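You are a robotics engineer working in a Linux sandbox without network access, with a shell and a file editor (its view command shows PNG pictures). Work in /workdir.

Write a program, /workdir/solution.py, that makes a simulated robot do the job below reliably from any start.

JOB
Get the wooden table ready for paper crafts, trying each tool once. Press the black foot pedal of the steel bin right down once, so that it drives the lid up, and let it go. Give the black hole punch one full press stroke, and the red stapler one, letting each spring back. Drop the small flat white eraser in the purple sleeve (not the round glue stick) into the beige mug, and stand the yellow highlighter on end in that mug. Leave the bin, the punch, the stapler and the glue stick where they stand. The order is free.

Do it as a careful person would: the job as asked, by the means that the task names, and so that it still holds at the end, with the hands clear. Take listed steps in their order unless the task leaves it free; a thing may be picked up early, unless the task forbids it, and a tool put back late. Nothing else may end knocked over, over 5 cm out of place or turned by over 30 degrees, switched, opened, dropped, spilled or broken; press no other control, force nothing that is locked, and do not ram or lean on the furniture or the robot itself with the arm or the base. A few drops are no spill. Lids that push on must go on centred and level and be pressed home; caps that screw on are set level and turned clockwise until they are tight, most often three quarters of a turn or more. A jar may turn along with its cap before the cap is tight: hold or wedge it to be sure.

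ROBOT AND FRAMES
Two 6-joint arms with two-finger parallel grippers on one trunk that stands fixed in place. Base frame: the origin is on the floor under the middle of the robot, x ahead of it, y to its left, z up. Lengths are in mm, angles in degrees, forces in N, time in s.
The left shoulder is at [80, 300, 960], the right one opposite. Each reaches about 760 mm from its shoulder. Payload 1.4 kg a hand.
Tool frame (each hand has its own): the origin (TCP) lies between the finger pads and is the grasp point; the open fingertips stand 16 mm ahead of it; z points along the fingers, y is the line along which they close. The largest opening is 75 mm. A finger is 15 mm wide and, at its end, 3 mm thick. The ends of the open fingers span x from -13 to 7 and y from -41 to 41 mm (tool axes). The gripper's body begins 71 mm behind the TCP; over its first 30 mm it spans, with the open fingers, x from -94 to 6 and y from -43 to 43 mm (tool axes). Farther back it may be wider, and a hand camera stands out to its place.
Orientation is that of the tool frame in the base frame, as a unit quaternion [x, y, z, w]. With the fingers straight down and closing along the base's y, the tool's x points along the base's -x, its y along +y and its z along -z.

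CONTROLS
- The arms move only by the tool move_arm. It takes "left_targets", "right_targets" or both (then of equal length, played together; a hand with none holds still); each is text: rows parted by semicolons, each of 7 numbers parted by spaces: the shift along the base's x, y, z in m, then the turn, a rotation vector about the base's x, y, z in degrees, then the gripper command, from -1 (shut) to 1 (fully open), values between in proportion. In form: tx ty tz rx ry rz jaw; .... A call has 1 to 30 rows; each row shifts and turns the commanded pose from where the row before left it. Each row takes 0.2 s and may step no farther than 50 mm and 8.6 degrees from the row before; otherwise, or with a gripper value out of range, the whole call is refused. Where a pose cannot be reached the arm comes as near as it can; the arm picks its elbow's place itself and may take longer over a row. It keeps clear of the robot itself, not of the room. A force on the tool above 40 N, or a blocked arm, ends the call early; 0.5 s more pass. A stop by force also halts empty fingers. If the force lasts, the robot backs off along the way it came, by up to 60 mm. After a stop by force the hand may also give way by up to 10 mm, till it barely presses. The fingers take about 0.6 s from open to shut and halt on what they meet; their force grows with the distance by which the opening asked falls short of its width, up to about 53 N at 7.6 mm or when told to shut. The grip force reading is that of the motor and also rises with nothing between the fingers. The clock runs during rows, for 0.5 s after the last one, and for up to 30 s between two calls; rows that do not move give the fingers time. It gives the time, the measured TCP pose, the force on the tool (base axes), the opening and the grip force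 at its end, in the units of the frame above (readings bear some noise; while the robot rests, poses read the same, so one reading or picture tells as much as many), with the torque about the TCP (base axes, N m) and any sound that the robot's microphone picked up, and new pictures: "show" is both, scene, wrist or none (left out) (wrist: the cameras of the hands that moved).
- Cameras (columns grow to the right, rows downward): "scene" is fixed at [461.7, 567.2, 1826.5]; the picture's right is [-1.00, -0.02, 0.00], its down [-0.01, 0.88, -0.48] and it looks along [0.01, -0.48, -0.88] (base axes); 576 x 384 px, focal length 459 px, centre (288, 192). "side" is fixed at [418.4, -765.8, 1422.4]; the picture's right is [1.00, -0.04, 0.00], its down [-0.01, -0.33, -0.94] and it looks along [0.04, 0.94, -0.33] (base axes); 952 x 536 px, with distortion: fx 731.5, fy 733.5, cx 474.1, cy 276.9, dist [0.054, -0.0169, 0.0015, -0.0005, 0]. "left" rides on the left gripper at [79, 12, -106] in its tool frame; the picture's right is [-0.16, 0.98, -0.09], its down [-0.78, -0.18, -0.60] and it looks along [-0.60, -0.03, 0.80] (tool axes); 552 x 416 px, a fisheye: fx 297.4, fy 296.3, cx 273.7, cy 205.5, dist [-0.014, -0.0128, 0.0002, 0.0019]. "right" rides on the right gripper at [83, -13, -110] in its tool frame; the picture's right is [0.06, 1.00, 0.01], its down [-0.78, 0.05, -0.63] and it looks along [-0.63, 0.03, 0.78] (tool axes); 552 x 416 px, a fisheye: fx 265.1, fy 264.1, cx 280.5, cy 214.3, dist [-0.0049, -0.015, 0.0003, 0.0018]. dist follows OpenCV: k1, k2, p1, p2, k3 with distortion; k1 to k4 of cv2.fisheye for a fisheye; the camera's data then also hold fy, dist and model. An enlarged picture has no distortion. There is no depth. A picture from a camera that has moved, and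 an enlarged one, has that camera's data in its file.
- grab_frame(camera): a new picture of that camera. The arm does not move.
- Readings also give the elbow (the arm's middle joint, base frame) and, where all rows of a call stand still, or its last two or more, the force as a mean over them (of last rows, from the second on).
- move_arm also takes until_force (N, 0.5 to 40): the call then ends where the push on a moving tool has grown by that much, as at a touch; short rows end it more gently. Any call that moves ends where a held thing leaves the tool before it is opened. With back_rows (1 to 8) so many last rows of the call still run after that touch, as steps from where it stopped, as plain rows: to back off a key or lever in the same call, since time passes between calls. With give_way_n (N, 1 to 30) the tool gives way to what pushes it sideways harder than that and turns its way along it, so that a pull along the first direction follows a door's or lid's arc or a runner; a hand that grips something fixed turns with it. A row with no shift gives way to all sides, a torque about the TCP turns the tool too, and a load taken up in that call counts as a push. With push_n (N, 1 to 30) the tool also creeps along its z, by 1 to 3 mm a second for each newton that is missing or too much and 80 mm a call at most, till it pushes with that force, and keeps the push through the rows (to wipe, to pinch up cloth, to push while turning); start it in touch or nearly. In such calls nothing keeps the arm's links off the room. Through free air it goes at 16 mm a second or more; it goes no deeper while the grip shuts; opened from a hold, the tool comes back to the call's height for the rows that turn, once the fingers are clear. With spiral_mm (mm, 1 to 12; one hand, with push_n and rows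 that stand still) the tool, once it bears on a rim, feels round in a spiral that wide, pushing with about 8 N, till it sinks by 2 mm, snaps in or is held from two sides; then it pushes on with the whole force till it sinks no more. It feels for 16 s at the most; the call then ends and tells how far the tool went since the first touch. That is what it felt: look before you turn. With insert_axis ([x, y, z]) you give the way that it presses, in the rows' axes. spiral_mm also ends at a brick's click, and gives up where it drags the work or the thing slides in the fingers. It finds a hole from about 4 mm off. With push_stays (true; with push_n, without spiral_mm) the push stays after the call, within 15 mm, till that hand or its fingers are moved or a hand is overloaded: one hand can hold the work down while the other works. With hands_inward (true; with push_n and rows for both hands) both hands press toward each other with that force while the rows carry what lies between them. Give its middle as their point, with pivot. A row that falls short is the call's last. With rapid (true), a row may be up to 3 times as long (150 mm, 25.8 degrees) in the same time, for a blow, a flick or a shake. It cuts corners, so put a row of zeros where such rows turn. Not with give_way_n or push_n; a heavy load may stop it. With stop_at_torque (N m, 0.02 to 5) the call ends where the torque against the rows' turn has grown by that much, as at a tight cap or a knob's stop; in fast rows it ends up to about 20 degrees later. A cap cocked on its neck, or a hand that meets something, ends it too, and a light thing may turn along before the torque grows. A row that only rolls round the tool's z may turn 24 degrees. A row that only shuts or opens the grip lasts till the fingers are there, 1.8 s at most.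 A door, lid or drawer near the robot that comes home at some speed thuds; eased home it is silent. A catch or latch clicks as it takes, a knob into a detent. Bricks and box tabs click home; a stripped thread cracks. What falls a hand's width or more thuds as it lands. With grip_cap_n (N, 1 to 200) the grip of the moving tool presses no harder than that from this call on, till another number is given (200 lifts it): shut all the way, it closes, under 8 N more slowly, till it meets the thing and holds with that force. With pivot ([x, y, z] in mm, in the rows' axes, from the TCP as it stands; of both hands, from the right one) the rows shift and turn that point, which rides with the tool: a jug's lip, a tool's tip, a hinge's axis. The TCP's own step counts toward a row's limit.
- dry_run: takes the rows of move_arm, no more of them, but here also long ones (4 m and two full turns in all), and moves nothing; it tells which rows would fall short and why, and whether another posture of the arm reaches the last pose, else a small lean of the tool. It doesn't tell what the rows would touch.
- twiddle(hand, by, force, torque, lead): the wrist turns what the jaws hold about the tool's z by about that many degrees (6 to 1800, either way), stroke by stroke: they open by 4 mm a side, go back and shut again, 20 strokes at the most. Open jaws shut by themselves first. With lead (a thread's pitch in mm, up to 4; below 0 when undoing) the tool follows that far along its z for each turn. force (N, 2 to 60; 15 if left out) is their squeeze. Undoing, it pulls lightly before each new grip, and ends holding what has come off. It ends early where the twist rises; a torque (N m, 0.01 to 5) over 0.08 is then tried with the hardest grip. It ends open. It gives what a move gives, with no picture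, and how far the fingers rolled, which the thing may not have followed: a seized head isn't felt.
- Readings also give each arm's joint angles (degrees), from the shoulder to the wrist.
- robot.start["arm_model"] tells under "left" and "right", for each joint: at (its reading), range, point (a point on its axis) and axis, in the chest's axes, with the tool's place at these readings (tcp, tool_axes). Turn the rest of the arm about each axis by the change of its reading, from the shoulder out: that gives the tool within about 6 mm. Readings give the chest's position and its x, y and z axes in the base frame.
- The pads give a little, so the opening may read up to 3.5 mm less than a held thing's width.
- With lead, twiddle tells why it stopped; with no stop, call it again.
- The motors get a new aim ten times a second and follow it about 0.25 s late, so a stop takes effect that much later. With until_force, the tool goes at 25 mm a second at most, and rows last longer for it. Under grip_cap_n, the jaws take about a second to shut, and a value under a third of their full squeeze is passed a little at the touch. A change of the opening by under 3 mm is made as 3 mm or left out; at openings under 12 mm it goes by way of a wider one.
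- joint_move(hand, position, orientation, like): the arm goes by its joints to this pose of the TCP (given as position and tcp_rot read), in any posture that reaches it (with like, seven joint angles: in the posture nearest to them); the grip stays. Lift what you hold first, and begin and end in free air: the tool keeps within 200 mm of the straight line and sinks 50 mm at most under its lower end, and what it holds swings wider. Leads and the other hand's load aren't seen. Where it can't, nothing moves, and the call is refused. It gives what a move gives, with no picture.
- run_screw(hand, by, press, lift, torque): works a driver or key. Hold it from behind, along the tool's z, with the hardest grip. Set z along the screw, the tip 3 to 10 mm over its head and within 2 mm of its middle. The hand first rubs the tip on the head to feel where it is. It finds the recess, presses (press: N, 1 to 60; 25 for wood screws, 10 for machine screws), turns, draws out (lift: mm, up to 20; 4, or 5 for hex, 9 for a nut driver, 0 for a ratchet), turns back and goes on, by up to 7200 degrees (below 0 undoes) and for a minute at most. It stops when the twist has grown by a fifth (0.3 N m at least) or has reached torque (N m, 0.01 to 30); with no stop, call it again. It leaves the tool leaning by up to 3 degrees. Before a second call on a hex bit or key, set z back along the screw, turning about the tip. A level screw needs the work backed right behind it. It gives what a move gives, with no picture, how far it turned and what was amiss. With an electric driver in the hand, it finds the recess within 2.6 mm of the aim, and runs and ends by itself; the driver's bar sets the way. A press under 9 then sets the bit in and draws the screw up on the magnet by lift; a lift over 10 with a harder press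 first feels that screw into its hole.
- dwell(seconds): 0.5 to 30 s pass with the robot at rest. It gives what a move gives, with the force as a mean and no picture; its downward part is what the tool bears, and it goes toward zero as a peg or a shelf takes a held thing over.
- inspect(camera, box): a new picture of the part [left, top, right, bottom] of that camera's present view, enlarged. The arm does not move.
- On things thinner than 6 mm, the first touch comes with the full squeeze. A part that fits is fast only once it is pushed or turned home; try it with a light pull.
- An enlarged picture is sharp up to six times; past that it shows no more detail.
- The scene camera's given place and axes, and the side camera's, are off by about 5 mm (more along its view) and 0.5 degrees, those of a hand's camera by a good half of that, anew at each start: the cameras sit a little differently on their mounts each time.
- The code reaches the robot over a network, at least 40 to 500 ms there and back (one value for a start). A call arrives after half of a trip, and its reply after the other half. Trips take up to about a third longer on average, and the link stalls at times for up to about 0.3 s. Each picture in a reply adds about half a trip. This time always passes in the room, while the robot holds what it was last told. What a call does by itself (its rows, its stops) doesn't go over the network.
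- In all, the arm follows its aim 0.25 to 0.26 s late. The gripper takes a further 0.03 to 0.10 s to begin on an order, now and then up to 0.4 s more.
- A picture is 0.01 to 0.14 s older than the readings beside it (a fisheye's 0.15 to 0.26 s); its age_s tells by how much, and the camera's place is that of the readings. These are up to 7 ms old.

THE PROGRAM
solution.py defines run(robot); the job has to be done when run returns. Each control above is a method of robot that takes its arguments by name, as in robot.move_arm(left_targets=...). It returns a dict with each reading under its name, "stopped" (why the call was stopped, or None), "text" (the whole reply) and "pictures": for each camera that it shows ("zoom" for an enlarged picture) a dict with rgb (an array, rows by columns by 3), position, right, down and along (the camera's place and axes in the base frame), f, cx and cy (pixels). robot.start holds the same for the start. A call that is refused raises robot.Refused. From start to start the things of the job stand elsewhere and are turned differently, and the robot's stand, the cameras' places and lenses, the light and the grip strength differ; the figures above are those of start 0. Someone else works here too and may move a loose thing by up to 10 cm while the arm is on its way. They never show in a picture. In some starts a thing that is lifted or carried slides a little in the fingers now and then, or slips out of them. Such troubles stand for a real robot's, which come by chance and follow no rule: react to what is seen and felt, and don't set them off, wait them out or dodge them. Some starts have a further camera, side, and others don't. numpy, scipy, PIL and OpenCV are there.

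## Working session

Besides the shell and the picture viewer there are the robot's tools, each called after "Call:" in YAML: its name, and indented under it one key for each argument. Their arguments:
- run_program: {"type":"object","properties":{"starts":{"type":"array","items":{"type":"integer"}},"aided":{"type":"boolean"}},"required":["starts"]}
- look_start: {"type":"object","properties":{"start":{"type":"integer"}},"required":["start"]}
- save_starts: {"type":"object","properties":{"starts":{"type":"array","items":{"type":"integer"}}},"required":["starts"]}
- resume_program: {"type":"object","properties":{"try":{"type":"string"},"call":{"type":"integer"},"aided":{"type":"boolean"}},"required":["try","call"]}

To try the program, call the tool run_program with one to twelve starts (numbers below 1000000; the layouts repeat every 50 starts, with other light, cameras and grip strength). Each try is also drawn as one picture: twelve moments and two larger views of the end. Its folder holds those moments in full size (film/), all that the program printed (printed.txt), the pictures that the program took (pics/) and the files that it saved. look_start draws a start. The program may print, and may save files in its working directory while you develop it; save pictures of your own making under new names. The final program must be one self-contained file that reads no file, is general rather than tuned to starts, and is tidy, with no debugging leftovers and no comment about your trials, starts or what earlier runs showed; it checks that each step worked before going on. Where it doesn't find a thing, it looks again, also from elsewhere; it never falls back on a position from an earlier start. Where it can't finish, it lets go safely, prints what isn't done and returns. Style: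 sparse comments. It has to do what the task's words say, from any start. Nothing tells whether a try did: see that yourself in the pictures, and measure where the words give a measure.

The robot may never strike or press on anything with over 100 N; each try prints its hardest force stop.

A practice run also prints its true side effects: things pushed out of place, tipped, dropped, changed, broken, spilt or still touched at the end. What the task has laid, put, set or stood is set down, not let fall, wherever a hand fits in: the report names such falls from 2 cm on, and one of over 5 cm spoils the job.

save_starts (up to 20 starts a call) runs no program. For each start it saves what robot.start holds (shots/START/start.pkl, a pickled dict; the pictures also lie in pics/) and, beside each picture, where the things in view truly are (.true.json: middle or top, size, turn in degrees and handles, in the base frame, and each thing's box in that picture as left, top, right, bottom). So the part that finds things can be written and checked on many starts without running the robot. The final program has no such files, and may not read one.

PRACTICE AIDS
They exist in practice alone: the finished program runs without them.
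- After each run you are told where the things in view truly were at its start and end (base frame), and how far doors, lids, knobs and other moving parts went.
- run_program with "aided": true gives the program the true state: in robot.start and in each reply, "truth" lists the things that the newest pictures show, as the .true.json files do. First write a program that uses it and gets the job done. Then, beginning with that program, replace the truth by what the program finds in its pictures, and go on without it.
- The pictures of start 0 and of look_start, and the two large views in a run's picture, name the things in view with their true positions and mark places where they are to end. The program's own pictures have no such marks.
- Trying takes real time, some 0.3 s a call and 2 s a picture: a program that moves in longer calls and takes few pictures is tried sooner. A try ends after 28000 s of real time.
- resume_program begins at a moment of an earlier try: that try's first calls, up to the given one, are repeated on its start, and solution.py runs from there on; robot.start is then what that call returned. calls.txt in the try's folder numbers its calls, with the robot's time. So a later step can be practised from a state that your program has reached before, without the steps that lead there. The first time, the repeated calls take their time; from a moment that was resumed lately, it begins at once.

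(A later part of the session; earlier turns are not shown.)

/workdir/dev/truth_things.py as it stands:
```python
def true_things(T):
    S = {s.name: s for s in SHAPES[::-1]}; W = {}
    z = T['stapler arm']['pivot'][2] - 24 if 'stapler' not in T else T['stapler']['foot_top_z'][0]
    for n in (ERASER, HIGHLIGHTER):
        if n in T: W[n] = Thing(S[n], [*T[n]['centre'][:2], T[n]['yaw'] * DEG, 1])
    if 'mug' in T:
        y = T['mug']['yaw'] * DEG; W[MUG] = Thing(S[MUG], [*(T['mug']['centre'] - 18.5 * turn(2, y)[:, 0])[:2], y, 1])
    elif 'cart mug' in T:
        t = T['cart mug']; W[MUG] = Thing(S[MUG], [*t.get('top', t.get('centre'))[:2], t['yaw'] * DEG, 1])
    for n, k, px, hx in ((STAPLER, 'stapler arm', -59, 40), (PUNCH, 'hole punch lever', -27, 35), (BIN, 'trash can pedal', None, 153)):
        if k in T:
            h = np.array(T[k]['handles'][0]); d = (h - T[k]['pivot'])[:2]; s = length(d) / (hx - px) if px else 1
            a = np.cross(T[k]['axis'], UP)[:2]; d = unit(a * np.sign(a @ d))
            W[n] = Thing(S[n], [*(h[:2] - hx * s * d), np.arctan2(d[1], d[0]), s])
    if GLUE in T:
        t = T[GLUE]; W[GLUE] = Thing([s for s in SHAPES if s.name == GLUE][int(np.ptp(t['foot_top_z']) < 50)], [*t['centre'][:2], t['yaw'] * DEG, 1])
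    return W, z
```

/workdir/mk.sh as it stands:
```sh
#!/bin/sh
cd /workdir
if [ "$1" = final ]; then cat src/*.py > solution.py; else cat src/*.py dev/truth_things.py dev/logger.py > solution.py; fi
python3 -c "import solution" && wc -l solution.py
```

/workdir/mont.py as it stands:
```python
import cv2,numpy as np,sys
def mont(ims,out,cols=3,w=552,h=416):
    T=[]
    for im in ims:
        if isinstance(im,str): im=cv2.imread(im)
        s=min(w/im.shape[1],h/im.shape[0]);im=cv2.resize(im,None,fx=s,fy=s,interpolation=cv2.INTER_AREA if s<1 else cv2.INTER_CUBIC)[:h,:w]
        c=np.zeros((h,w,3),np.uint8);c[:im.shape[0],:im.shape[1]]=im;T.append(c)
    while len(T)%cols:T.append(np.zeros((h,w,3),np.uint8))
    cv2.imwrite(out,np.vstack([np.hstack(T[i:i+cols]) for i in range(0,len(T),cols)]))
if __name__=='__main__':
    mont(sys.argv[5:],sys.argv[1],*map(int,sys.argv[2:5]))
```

```bash
cd /workdir; cp /tmp/src_v8/*.py src/; ./mk.sh final; cmp solution.py /tmp/final_v8.py && cmp solution.py runs/068_start639/solution.py && echo "same as the tested final"
```

```text
1524 solution.py
same as the tested final
```

Call:
run_program:
  starts: [702,703,704,705,706,707,708,709,710,711,712,713]
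  aided: false

```text
start 702: the program ran to its end; ended at 248 s after 162 calls; force stops 0; side effects: none; picture: runs/071_start702/film.png
truly, at the start (base frame, mm): trash can pedal middle [552.0, -68.0, 933.0], turned to -0.0 degrees (shut 0.0, open 6.0); hole punch lever middle [646.0, 112.0, 951.0], turned to -0.0 degrees (shut 0.0, open 16.0); stapler arm middle [498.0, 34.0, 935.0], turned to -0.0 degrees (shut 0.0, open 9.0); eraser middle [437.0, 174.0, 899.0], turned 145.0 degrees; cart mug top [532.0, 236.0, 899.0], turned 24.0 degrees; highlighter middle [501.0, 410.0, 902.0], turned 166.0 degrees; mug middle [549.0, 243.0, 944.0], turned 24.0 degrees; stapler middle [497.0, 35.0, 910.0], turned -75.0 degrees; trash can middle [665.0, -166.0, 1066.0], turned -131.0 degrees; hole punch middle [654.0, 105.0, 913.0], turned -129.0 degrees
truly, at the end (base frame, mm): trash can pedal middle [552.0, -68.0, 933.0], turned to -0.0 degrees (shut 0.0, open 6.0); hole punch lever middle [646.0, 112.0, 951.0], turned to -0.0 degrees (shut 0.0, open 16.0); stapler arm middle [498.0, 34.0, 935.0], turned to -0.0 degrees (shut 0.0, open 9.0); eraser middle [543.0, 221.0, 904.0], turned -152.0 degrees; cart mug top [532.0, 235.0, 899.0], turned 24.0 degrees; highlighter middle [530.0, 243.0, 960.0], turned -39.0 degrees; mug middle [549.0, 243.0, 944.0], turned 24.0 degrees; stapler middle [497.0, 35.0, 910.0], turned -75.0 degrees; trash can middle [665.0, -166.0, 1066.0], turned -131.0 degrees; hole punch middle [654.0, 105.0, 913.0], turned -129.0 degrees
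truly, parts that move: trash can pedal turns from 0 (shut) to 6 (open) degrees: -0 at the start, -0 to 6.5 on the way, -0 at the end; hole punch lever turns from 0 (shut) to 16 (open) degrees: -0 at the start, -0 to 16 on the way, -0 at the end; stapler arm turns from 0 (shut) to 9 (open) degrees: -0 at the start, -0 to 9 on the way, -0 at the end; trash can lid turns from 0 (shut) to 94 (open) degrees: -0 at the start, -0 to 33.4 on the way, -0 at the end
Done.

start 703: the program ran to its end; ended at 256 s after 156 calls; force stops 0; side effects: none; picture: runs/071_start703/film.png
truly, at the start (base frame, mm): trash can pedal middle [626.0, -131.0, 930.0], turned to -0.0 degrees (shut 0.0, open 6.0); hole punch lever middle [712.0, 115.0, 944.0], turned to -0.0 degrees (shut 0.0, open 16.0); stapler arm middle [571.0, 41.0, 930.0], turned to -0.0 degrees (shut 0.0, open 9.0); eraser middle [507.0, 141.0, 896.0], turned -117.0 degrees; cart mug top [594.0, 285.0, 896.0], turned -47.0 degrees; highlighter middle [539.0, 432.0, 899.0], turned 63.0 degrees; mug middle [606.0, 272.0, 941.0], turned -47.0 degrees; stapler middle [571.0, 42.0, 906.0], turned -87.0 degrees; hole punch middle [717.0, 123.0, 908.0], turned -30.0 degrees; trash can middle [775.0, -120.0, 1063.0], turned -85.0 degrees
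truly, at the end (base frame, mm): trash can pedal middle [626.0, -131.0, 930.0], turned to -0.0 degrees (shut 0.0, open 6.0); hole punch lever middle [712.0, 115.0, 944.0], turned to -0.0 degrees (shut 0.0, open 16.0); stapler arm middle [571.0, 41.0, 930.0], turned to -0.0 degrees (shut 0.0, open 9.0); eraser middle [604.0, 275.0, 901.0], turned -141.0 degrees; cart mug top [594.0, 285.0, 896.0], turned -47.0 degrees; highlighter middle [614.0, 300.0, 955.0], turned -2.0 degrees; mug middle [606.0, 272.0, 941.0], turned -47.0 degrees; stapler middle [571.0, 42.0, 906.0], turned -86.0 degrees
truly, parts that move: trash can pedal turns from 0 (shut) to 6 (open) degrees: -0 at the start, -0 to 6.5 on the way, -0 at the end; hole punch lever turns from 0 (shut) to 16 (open) degrees: -0 at the start, -0 to 16 on the way, -0 at the end; stapler arm turns from 0 (shut) to 9 (open) degrees: -0 at the start, -0 to 9 on the way, -0 at the end; trash can lid turns from 0 (shut) to 94 (open) degrees: -0 at the start, -0 to 21.5 on the way, -0 at the end
the highlighter is not in the hand
Done.

start 704: the program ran to its end; ended at 320 s after 197 calls; force stops 0; side effects: none; picture: runs/071_start704/film.png
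truly, at the start (base frame, mm): trash can pedal middle [555.0, -235.0, 944.0], turned to -0.0 degrees (shut 0.0, open 6.0); hole punch lever middle [611.0, -107.0, 961.0], turned to -0.0 degrees (shut 0.0, open 16.0); stapler arm middle [444.0, -184.0, 947.0], turned to -0.0 degrees (shut 0.0, open 9.0); eraser middle [396.0, 43.0, 911.0], turned -131.0 degrees; cart mug top [503.0, 38.0, 910.0], turned -50.0 degrees; highlighter middle [592.0, 143.0, 913.0], turned -23.0 degrees; stapler middle [444.0, -183.0, 921.0], turned -111.0 degrees; mug middle [515.0, 24.0, 955.0], turned -50.0 degrees; trash can middle [666.0, -335.0, 1077.0], turned -132.0 degrees; hole punch middle [620.0, -102.0, 923.0], turned -62.0 degrees
truly, at the end (base frame, mm): trash can pedal middle [555.0, -235.0, 944.0], turned to -0.0 degrees (shut 0.0, open 6.0); hole punch lever middle [611.0, -107.0, 961.0], turned to -0.0 degrees (shut 0.0, open 16.0); stapler arm middle [444.0, -184.0, 947.0], turned to -0.0 degrees (shut 0.0, open 9.0); eraser middle [517.0, 33.0, 916.0], turned -107.0 degrees; cart mug top [503.0, 38.0, 910.0], turned -50.0 degrees; highlighter middle [489.0, 40.0, 971.0], turned 84.0 degrees; stapler middle [444.0, -183.0, 921.0], turned -111.0 degrees; mug middle [515.0, 24.0, 955.0], turned -50.0 degrees; trash can middle [666.0, -335.0, 1077.0], turned -132.0 degrees; hole punch middle [620.0, -102.0, 923.0], turned -62.0 degrees; trash can lid middle [665.0, -334.0, 1268.0], turned to -0.0 degrees (shut 0.0, open 94.0)
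truly, parts that move: trash can pedal turns from 0 (shut) to 6 (open) degrees: -0 at the start, -0 to 6.5 on the way, -0 at the end; hole punch lever turns from 0 (shut) to 16 (open) degrees: -0 at the start, -0 to 16 on the way, -0 at the end; stapler arm turns from 0 (shut) to 9 (open) degrees: -0 at the start, -0 to 9 on the way, -0 at the end; trash can lid turns from 0 (shut) to 94 (open) degrees: -0 at the start, -0 to 23.9 on the way, -0 at the end
the left arm stopped in row 5 (left hand): the held thing left the tool; the commanded pose is now the measured one
Done.

start 705: the program ran to its end; ended at 266 s after 154 calls; force stops 0; side effects: none; picture: runs/071_start705/film.png
truly, at the start (base frame, mm): trash can pedal middle [557.0, -141.0, 938.0], turned to -0.0 degrees (shut 0.0, open 6.0); hole punch lever middle [630.0, 97.0, 955.0], turned to -0.0 degrees (shut 0.0, open 16.0); stapler arm middle [486.0, 24.0, 940.0], turned to -0.0 degrees (shut 0.0, open 9.0); eraser middle [440.0, 156.0, 905.0], turned -19.0 degrees; cart mug top [533.0, 235.0, 904.0], turned -10.0 degrees; highlighter middle [434.0, 396.0, 908.0], turned 151.0 degrees; mug middle [551.0, 232.0, 949.0], turned -10.0 degrees; stapler middle [487.0, 25.0, 915.0], turned -134.0 degrees; trash can middle [685.0, -220.0, 1072.0], turned -121.0 degrees; hole punch middle [640.0, 96.0, 918.0], turned -94.0 degrees; glue stick middle [730.0, 301.0, 945.0], turned 95.0 degrees
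truly, at the end (base frame, mm): trash can pedal middle [557.0, -141.0, 938.0], turned to -0.0 degrees (shut 0.0, open 6.0); hole punch lever middle [630.0, 97.0, 955.0], turned to -0.0 degrees (shut 0.0, open 16.0); stapler arm middle [486.0, 24.0, 940.0], turned to -0.0 degrees (shut 0.0, open 9.0); eraser middle [536.0, 218.0, 910.0], turned 6.0 degrees; cart mug top [533.0, 235.0, 904.0], turned -10.0 degrees; highlighter middle [547.0, 249.0, 965.0], turned 29.0 degrees; mug middle [551.0, 232.0, 949.0], turned -10.0 degrees; stapler middle [487.0, 25.0, 915.0], turned -134.0 degrees; trash can middle [685.0, -220.0, 1072.0], turned -121.0 degrees; hole punch middle [640.0, 96.0, 918.0], turned -94.0 degrees
truly, parts that move: trash can pedal turns from 0 (shut) to 6 (open) degrees: -0 at the start, -0 to 6.5 on the way, -0 at the end; hole punch lever turns from 0 (shut) to 16 (open) degrees: -0 at the start, -0 to 16 on the way, -0 at the end; stapler arm turns from 0 (shut) to 9 (open) degrees: -0 at the start, -0 to 9 on the way, -0 at the end; trash can lid turns from 0 (shut) to 94 (open) degrees: -0 at the start, -0 to 25.8 on the way, -0 at the end
Done.

start 706: the program ran to its end; ended at 232 s after 137 calls; force stops 0; side effects: none; picture: runs/071_start706/film.png
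truly, at the start (base frame, mm): trash can pedal middle [662.0, -318.0, 932.0], turned to -0.0 degrees (shut 0.0, open 6.0); hole punch lever middle [724.0, 61.0, 950.0], turned to -0.0 degrees (shut 0.0, open 16.0); stapler arm middle [573.0, -10.0, 933.0], turned to -0.0 degrees (shut 0.0, open 9.0); eraser middle [534.0, 152.0, 898.0], turned 156.0 degrees; highlighter middle [550.0, 285.0, 901.0], turned 62.0 degrees; mug middle [655.0, 196.0, 943.0], turned -4.0 degrees; stapler middle [572.0, -9.0, 908.0], turned -52.0 degrees; trash can middle [771.0, -215.0, 1065.0], turned -47.0 degrees; hole punch middle [729.0, 70.0, 911.0], turned -30.0 degrees
truly, at the end (base frame, mm): trash can pedal middle [662.0, -318.0, 932.0], turned to -0.0 degrees (shut 0.0, open 6.0); hole punch lever middle [724.0, 61.0, 950.0], turned to -0.0 degrees (shut 0.0, open 16.0); stapler arm middle [573.0, -10.0, 933.0], turned to -0.0 degrees (shut 0.0, open 9.0); eraser middle [640.0, 205.0, 903.0], turned 164.0 degrees; cart mug top [636.0, 197.0, 898.0], turned -4.0 degrees; highlighter middle [634.0, 178.0, 959.0], turned -50.0 degrees; mug middle [655.0, 196.0, 943.0], turned -4.0 degrees; stapler middle [572.0, -9.0, 908.0], turned -52.0 degrees
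truly, parts that move: trash can pedal turns from 0 (shut) to 6 (open) degrees: -0 at the start, -0 to 6.5 on the way, -0 at the end; hole punch lever turns from 0 (shut) to 16 (open) degrees: -0 at the start, -0 to 16 on the way, -0 at the end; stapler arm turns from 0 (shut) to 9 (open) degrees: -0 at the start, -0 to 9 on the way, -0 at the end; trash can lid turns from 0 (shut) to 94 (open) degrees: -0 at the start, -0 to 27.3 on the way, -0 at the end
Done.

start 707: the program ran to its end; ended at 260 s after 152 calls; force stops 0; side effects: none; picture: runs/071_start707/film.png
truly, at the start (base frame, mm): trash can pedal middle [596.0, -463.0, 946.0], turned to -0.0 degrees (shut 0.0, open 6.0); hole punch lever middle [637.0, -112.0, 964.0], turned to -0.0 degrees (shut 0.0, open 16.0); stapler arm middle [503.0, -194.0, 949.0], turned to -0.0 degrees (shut 0.0, open 9.0); eraser middle [424.0, -17.0, 912.0], turned -34.0 degrees; cart mug top [553.0, 28.0, 912.0], turned 34.0 degrees; highlighter middle [463.0, 241.0, 915.0], turned -85.0 degrees; stapler middle [502.0, -193.0, 923.0], turned -52.0 degrees; mug middle [568.0, 38.0, 957.0], turned 34.0 degrees; hole punch middle [647.0, -111.0, 925.0], turned -81.0 degrees; trash can middle [709.0, -364.0, 1079.0], turned -49.0 degrees
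truly, at the end (base frame, mm): trash can pedal middle [596.0, -463.0, 946.0], turned to -0.0 degrees (shut 0.0, open 6.0); hole punch lever middle [637.0, -112.0, 964.0], turned to -0.0 degrees (shut 0.0, open 16.0); stapler arm middle [503.0, -194.0, 949.0], turned to -0.0 degrees (shut 0.0, open 9.0); eraser middle [557.0, 15.0, 917.0], turned -1.0 degrees; cart mug top [553.0, 28.0, 912.0], turned 34.0 degrees; highlighter middle [550.0, 45.0, 973.0], turned 62.0 degrees; stapler middle [502.0, -193.0, 923.0], turned -52.0 degrees; mug middle [568.0, 38.0, 957.0], turned 34.0 degrees; trash can middle [709.0, -364.0, 1079.0], turned -49.0 degrees; hole punch middle [648.0, -111.0, 925.0], turned -81.0 degrees
truly, parts that move: trash can pedal turns from 0 (shut) to 6 (open) degrees: -0 at the start, -0 to 6.5 on the way, -0 at the end; hole punch lever turns from 0 (shut) to 16 (open) degrees: -0 at the start, -0 to 16 on the way, -0 at the end; stapler arm turns from 0 (shut) to 9 (open) degrees: -0 at the start, -0 to 9 on the way, -0 at the end; trash can lid turns from 0 (shut) to 94 (open) degrees: -0 at the start, -0 to 21.4 on the way, -0 at the end
Done.

start 708: the program ran to its end; ended at 280 s after 171 calls; force stops 0; side effects: none; picture: runs/071_start708/film.png
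truly, at the start (base frame, mm): trash can pedal middle [628.0, -206.0, 937.0], turned to -0.0 degrees (shut 0.0, open 6.0); hole punch lever middle [713.0, 63.0, 954.0], turned to -0.0 degrees (shut 0.0, open 16.0); stapler arm middle [569.0, -14.0, 942.0], turned to -0.0 degrees (shut 0.0, open 9.0); eraser middle [512.0, 128.0, 904.0], turned 78.0 degrees; cart mug top [637.0, 218.0, 903.0], turned 37.0 degrees; highlighter middle [618.0, 323.0, 907.0], turned 41.0 degrees; mug middle [652.0, 229.0, 948.0], turned 37.0 degrees; stapler middle [568.0, -13.0, 915.0], turned -63.0 degrees; hole punch middle [718.0, 72.0, 917.0], turned -31.0 degrees; trash can middle [778.0, -208.0, 1071.0], turned -91.0 degrees; glue stick middle [824.0, 241.0, 944.0], turned 153.0 degrees
truly, at the end (base frame, mm): trash can pedal middle [628.0, -206.0, 937.0], turned to -0.0 degrees (shut 0.0, open 6.0); hole punch lever middle [713.0, 63.0, 954.0], turned to -0.0 degrees (shut 0.0, open 16.0); stapler arm middle [569.0, -14.0, 942.0], turned to -0.0 degrees (shut 0.0, open 9.0); eraser middle [640.0, 199.0, 909.0], turned -170.0 degrees; cart mug top [637.0, 218.0, 903.0], turned 37.0 degrees; highlighter middle [655.0, 232.0, 964.0], turned 19.0 degrees; mug middle [652.0, 229.0, 948.0], turned 37.0 degrees; stapler middle [568.0, -13.0, 915.0], turned -63.0 degrees
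truly, parts that move: trash can pedal turns from 0 (shut) to 6 (open) degrees: -0 at the start, -0 to 6.5 on the way, -0 at the end; hole punch lever turns from 0 (shut) to 16 (open) degrees: -0 at the start, -0 to 16 on the way, -0 at the end; stapler arm turns from 0 (shut) to 9 (open) degrees: -0 at the start, -0 to 9 on the way, -0 at the end; trash can lid turns from 0 (shut) to 94 (open) degrees: -0 at the start, -0 to 27.9 on the way, -0 at the end
Done.

start 709: the program ran to its end; ended at 290 s after 172 calls; force stops 0; side effects: none; picture: runs/071_start709/film.png
truly, at the start (base frame, mm): trash can pedal middle [590.0, -171.0, 942.0], turned to -0.0 degrees (shut 0.0, open 6.0); hole punch lever middle [682.0, 57.0, 957.0], turned to -0.0 degrees (shut 0.0, open 16.0); stapler arm middle [549.0, -15.0, 947.0], turned to -0.0 degrees (shut 0.0, open 9.0); eraser middle [466.0, 107.0, 909.0], turned 47.0 degrees; cart mug top [606.0, 246.0, 908.0], turned 66.0 degrees; highlighter middle [563.0, 356.0, 912.0], turned -125.0 degrees; mug middle [613.0, 263.0, 953.0], turned 66.0 degrees; stapler middle [548.0, -14.0, 920.0], turned -63.0 degrees
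truly, at the end (base frame, mm): trash can pedal middle [590.0, -171.0, 942.0], turned to -0.0 degrees (shut 0.0, open 6.0); hole punch lever middle [682.0, 57.0, 957.0], turned to -0.0 degrees (shut 0.0, open 16.0); stapler arm middle [549.0, -15.0, 947.0], turned to -0.0 degrees (shut 0.0, open 9.0); eraser middle [617.0, 243.0, 914.0], turned -118.0 degrees; cart mug top [606.0, 246.0, 908.0], turned 66.0 degrees; highlighter middle [578.0, 244.0, 969.0], turned -12.0 degrees; mug middle [613.0, 263.0, 953.0], turned 66.0 degrees; stapler middle [548.0, -14.0, 920.0], turned -63.0 degrees
truly, parts that move: trash can pedal turns from 0 (shut) to 6 (open) degrees: -0 at the start, -0 to 6.5 on the way, -0 at the end; hole punch lever turns from 0 (shut) to 16 (open) degrees: -0 at the start, -0 to 16 on the way, -0 at the end; stapler arm turns from 0 (shut) to 9 (open) degrees: -0 at the start, -0 to 9 on the way, -0 at the end; trash can lid turns from 0 (shut) to 94 (open) degrees: -0 at the start, -0 to 23.3 on the way, -0 at the end
Done.

start 710: the program ran to its end; ended at 314 s after 167 calls; force stops 0; side effects: none; picture: runs/071_start710/film.png
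truly, at the start (base frame, mm): trash can pedal middle [485.0, -244.0, 933.0], turned to -0.0 degrees (shut 0.0, open 6.0); hole punch lever middle [670.0, 75.0, 949.0], turned to -0.0 degrees (shut 0.0, open 16.0); stapler arm middle [523.0, 13.0, 935.0], turned to -0.0 degrees (shut 0.0, open 9.0); eraser middle [480.0, 143.0, 900.0], turned 32.0 degrees; cart mug top [588.0, 216.0, 899.0], turned -18.0 degrees; highlighter middle [524.0, 468.0, 903.0], turned -7.0 degrees; mug middle [605.0, 211.0, 944.0], turned -18.0 degrees; trash can middle [635.0, -242.0, 1067.0], turned -89.0 degrees; stapler middle [523.0, 14.0, 910.0], turned -67.0 degrees; hole punch middle [676.0, 83.0, 912.0], turned -37.0 degrees
truly, at the end (base frame, mm): trash can pedal middle [485.0, -244.0, 933.0], turned to -0.0 degrees (shut 0.0, open 6.0); hole punch lever middle [670.0, 75.0, 949.0], turned to -0.0 degrees (shut 0.0, open 16.0); stapler arm middle [523.0, 13.0, 935.0], turned to -0.0 degrees (shut 0.0, open 9.0); eraser middle [593.0, 205.0, 905.0], turned 28.0 degrees; cart mug top [588.0, 216.0, 899.0], turned -18.0 degrees; highlighter middle [574.0, 225.0, 960.0], turned -49.0 degrees; mug middle [605.0, 211.0, 944.0], turned -18.0 degrees; trash can middle [635.0, -242.0, 1067.0], turned -89.0 degrees; trash can lid middle [634.0, -242.0, 1257.0], turned to -0.0 degrees (shut 0.0, open 94.0); stapler middle [523.0, 14.0, 910.0], turned -67.0 degrees
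truly, parts that move: trash can pedal turns from 0 (shut) to 6 (open) degrees: -0 at the start, -0 to 6.5 on the way, -0 at the end; hole punch lever turns from 0 (shut) to 16 (open) degrees: -0 at the start, -0 to 16 on the way, -0 at the end; stapler arm turns from 0 (shut) to 9 (open) degrees: -0 at the start, -0 to 9 on the way, -0 at the end; trash can lid turns from 0 (shut) to 94 (open) degrees: -0 at the start, -0 to 19.2 on the way, -0 at the end
Done.

start 711: the program ran to its end; ended at 255 s after 164 calls; force stops 0; side effects: none; picture: runs/071_start711/film.png
truly, at the start (base frame, mm): trash can pedal middle [663.0, 21.0, 938.0], turned to -0.0 degrees (shut 0.0, open 6.0); hole punch lever middle [695.0, 108.0, 955.0], turned to -0.0 degrees (shut 0.0, open 16.0); stapler arm middle [546.0, 48.0, 937.0], turned to -0.0 degrees (shut 0.0, open 9.0); eraser middle [488.0, 182.0, 904.0], turned -55.0 degrees; highlighter middle [562.0, 407.0, 907.0], turned -122.0 degrees; mug middle [608.0, 267.0, 949.0], turned 38.0 degrees; stapler middle [545.0, 50.0, 913.0], turned -71.0 degrees; trash can middle [752.0, -100.0, 1071.0], turned -144.0 degrees; hole punch middle [700.0, 116.0, 917.0], turned -31.0 degrees
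truly, at the end (base frame, mm): trash can pedal middle [663.0, 21.0, 938.0], turned to -0.0 degrees (shut 0.0, open 6.0); hole punch lever middle [695.0, 108.0, 955.0], turned to -0.0 degrees (shut 0.0, open 16.0); stapler arm middle [546.0, 49.0, 937.0], turned to -0.0 degrees (shut 0.0, open 9.0); eraser middle [593.0, 243.0, 909.0], turned -15.0 degrees; cart mug top [593.0, 256.0, 904.0], turned 38.0 degrees; highlighter middle [609.0, 276.0, 965.0], turned 66.0 degrees; mug middle [608.0, 267.0, 949.0], turned 38.0 degrees; stapler middle [545.0, 50.0, 913.0], turned -71.0 degrees
truly, parts that move: trash can pedal turns from 0 (shut) to 6 (open) degrees: -0 at the start, -0 to 6.5 on the way, -0 at the end; hole punch lever turns from 0 (shut) to 16 (open) degrees: -0 at the start, -0 to 16 on the way, -0 at the end; stapler arm turns from 0 (shut) to 9 (open) degrees: -0 at the start, -0 to 9 on the way, -0 at the end; trash can lid turns from 0 (shut) to 94 (open) degrees: -0 at the start, -0 to 26.9 on the way, -0 at the end
Done.

start 712: the program ran to its end; ended at 202 s after 139 calls; force stops 0; side effects: none; picture: runs/071_start712/film.png
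truly, at the start (base frame, mm): trash can pedal middle [618.0, 372.0, 945.0], turned to -0.0 degrees (shut 0.0, open 6.0); hole punch lever middle [423.0, 691.0, 962.0], turned to -0.0 degrees (shut 0.0, open 16.0); stapler arm middle [366.0, 529.0, 946.0], turned to -0.0 degrees (shut 0.0, open 9.0); eraser middle [260.0, 600.0, 911.0], turned -85.0 degrees; highlighter middle [48.0, 852.0, 914.0], turned 14.0 degrees; stapler middle [364.0, 530.0, 921.0], turned -13.0 degrees; trash can middle [603.0, 522.0, 1078.0], turned 6.0 degrees; hole punch middle [433.0, 693.0, 924.0], turned -79.0 degrees
truly, at the end (base frame, mm): trash can pedal middle [618.0, 372.0, 945.0], turned to -0.0 degrees (shut 0.0, open 6.0); hole punch lever middle [423.0, 691.0, 962.0], turned to -0.0 degrees (shut 0.0, open 16.0); stapler arm middle [366.0, 529.0, 946.0], turned to -0.0 degrees (shut 0.0, open 9.0); eraser middle [237.0, 827.0, 922.0], turned -135.0 degrees; cart mug top [251.0, 813.0, 911.0], turned 162.0 degrees; highlighter middle [254.0, 807.0, 972.0], turned 147.0 degrees; stapler middle [364.0, 530.0, 921.0], turned -13.0 degrees; trash can middle [603.0, 522.0, 1078.0], turned 6.0 degrees; hole punch middle [433.0, 693.0, 924.0], turned -79.0 degrees; trash can lid middle [603.0, 521.0, 1269.0], turned to -0.0 degrees (shut 0.0, open 94.0)
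truly, parts that move: trash can pedal turns from 0 (shut) to 6 (open) degrees: -0 at the start, -0 to 6.5 on the way, -0 at the end; hole punch lever turns from 0 (shut) to 16 (open) degrees: -0 at the start, -0 to 16 on the way, -0 at the end; stapler arm turns from 0 (shut) to 9 (open) degrees: -0 at the start, -0 to 9 on the way, -0 at the end; trash can lid turns from 0 (shut) to 94 (open) degrees: -0 at the start, -0 to 19.4 on the way, -0 at the end
Done.

start 713: the program ran to its end; ended at 328 s after 178 calls; force stops 0; side effects: none; picture: runs/071_start713/film.png
truly, at the start (base frame, mm): trash can pedal middle [532.0, -417.0, 939.0], turned to -0.0 degrees (shut 0.0, open 6.0); hole punch lever middle [695.0, -63.0, 954.0], turned to -0.0 degrees (shut 0.0, open 16.0); stapler arm middle [520.0, -141.0, 940.0], turned to -0.0 degrees (shut 0.0, open 9.0); eraser middle [453.0, -28.0, 906.0], turned 54.0 degrees; cart mug top [590.0, 95.0, 905.0], turned 81.0 degrees; highlighter middle [532.0, 273.0, 908.0], turned -19.0 degrees; mug middle [593.0, 113.0, 950.0], turned 81.0 degrees; stapler middle [521.0, -140.0, 916.0], turned -119.0 degrees; trash can middle [648.0, -321.0, 1072.0], turned -50.0 degrees
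truly, at the end (base frame, mm): trash can pedal middle [532.0, -417.0, 939.0], turned to -0.0 degrees (shut 0.0, open 6.0); hole punch lever middle [696.0, -63.0, 954.0], turned to -0.0 degrees (shut 0.0, open 16.0); stapler arm middle [520.0, -141.0, 940.0], turned to -0.0 degrees (shut 0.0, open 9.0); eraser middle [590.0, 94.0, 911.0], turned -147.0 degrees; cart mug top [590.0, 95.0, 905.0], turned 81.0 degrees; highlighter middle [612.0, 75.0, 966.0], turned -67.0 degrees; stapler middle [521.0, -140.0, 916.0], turned -119.0 degrees; trash can middle [648.0, -321.0, 1072.0], turned -50.0 degrees; mug middle [593.0, 113.0, 950.0], turned 81.0 degrees; trash can lid middle [647.0, -322.0, 1263.0], turned to -0.0 degrees (shut 0.0, open 94.0)
truly, parts that move: trash can pedal turns from 0 (shut) to 6 (open) degrees: -0 at the start, -0 to 6.5 on the way, -0 at the end; hole punch lever turns from 0 (shut) to 16 (open) degrees: -0 at the start, -0 to 16 on the way, -0 at the end; stapler arm turns from 0 (shut) to 9 (open) degrees: -0 at the start, -0 to 9 on the way, -0 at the end; trash can lid turns from 0 (shut) to 94 (open) degrees: -0 at the start, -0 to 16.8 on the way, -0 at the end
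Done.
```

```bash
cd /workdir; python mont.py /tmp/ends.png 4 480 320 $(for s in 702 703 704 705 706 707 708 709 710 711 712 713; do ls runs/071_start$s/film/11_*; done); cmp solution.py runs/071_start713/solution.py && echo same; grep -n "#" solution.py | cut -c1-150; cat runs/068_*/printed.txt runs/071_*/printed.txt | sort | uniq -c | cut -c1-120
```

```text
same
76:# Shapes: the origin lies on the table; x points to the handle, the pedal or the free end.
162:# Arms. The joints are azimuth, shoulder, elbow, and the wrist's pitch, yaw and roll.
175:# The hand as balls (x, y, z, radius) in the tool frame; a finger's y counts from its pad.
385:# Pictures.
538:# What is known of the table and the things on it.
891:# Choosing how the hands go about each step.
946:    # Fingers that close askew on a thing's end squeeze it out, so they take it nearer to its middle.
1140:# The job.
1171:    # Looking.
1333:    # Acting.
1385:                # An arm that stays farther behind its aim counts as blocked, so the last push is a brief one.
1421:            # A gentle grip shuts slowly, so a thing that lies askew turns into line without being flicked.
     24 Done.
      1 the highlighter is not in the hand
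      1 the left arm fell short of its aim
      1 the left arm stopped in row 5 (left hand): the held thing left the tool; the commanded pose is now the measured 
      1 the left arm stopped in row 6 (left hand): the held thing left the tool; the commanded pose is now the measured 
```

View /tmp/ends.png

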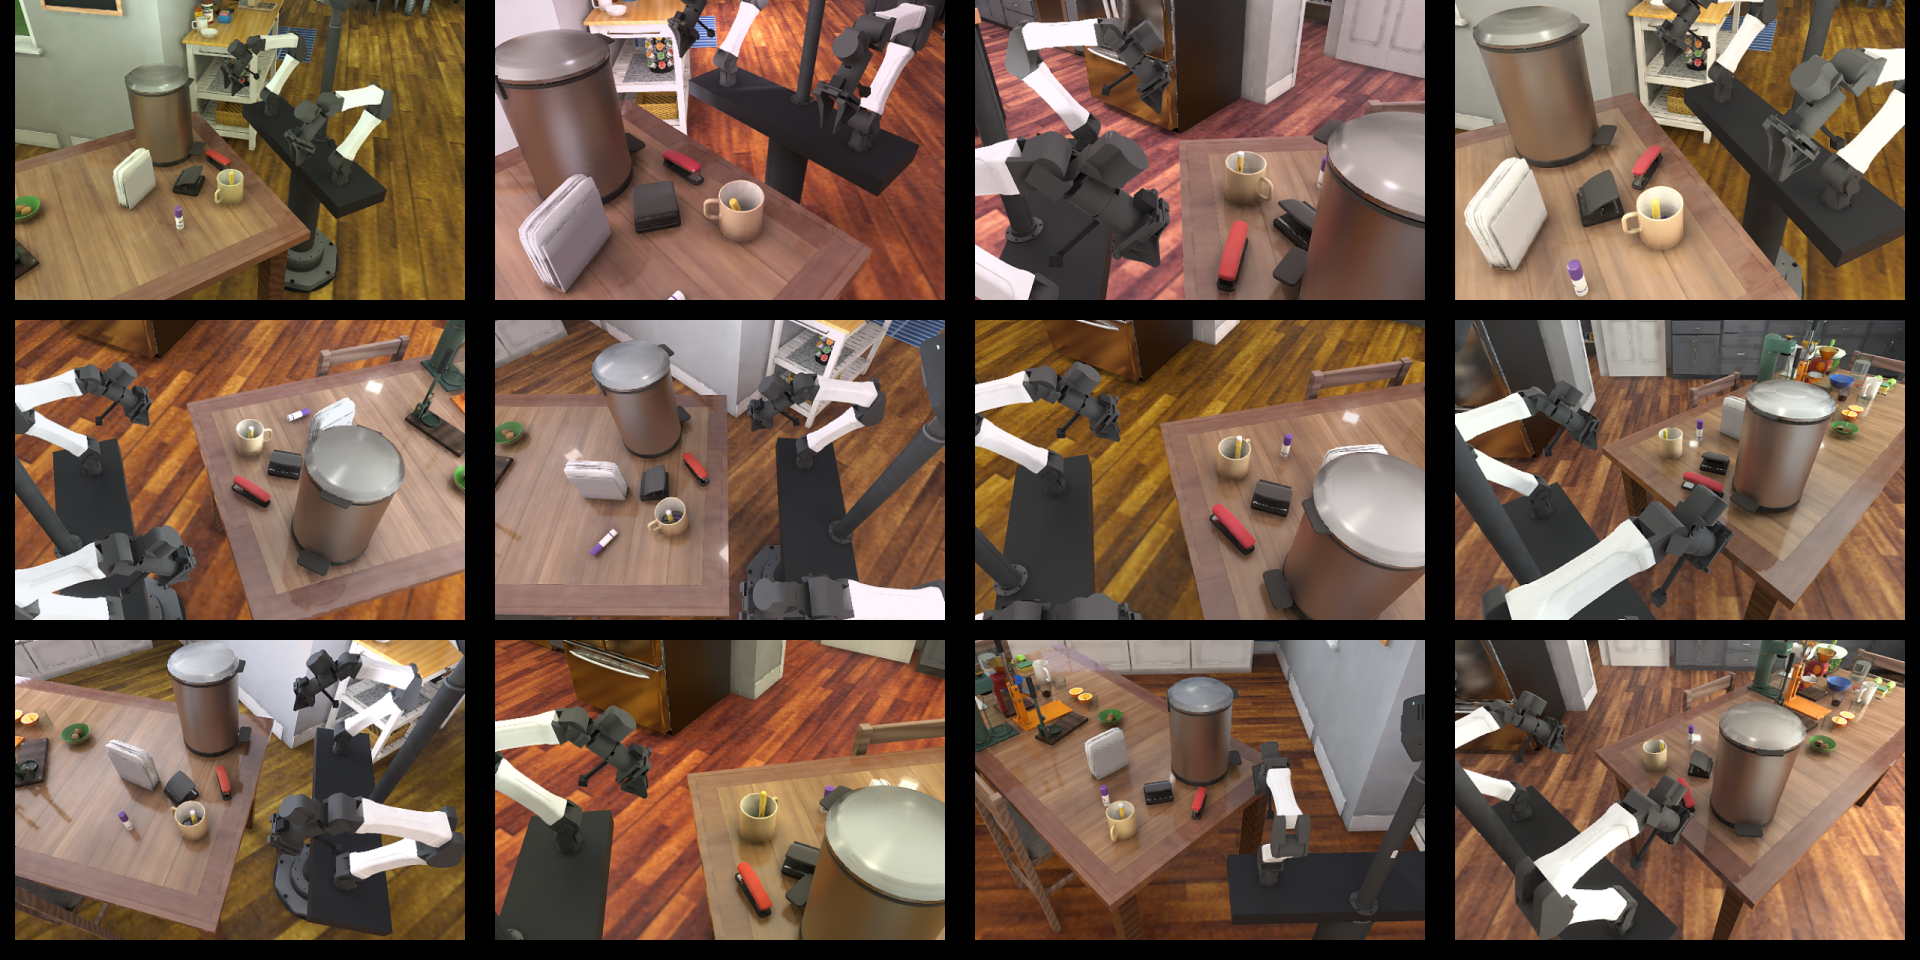

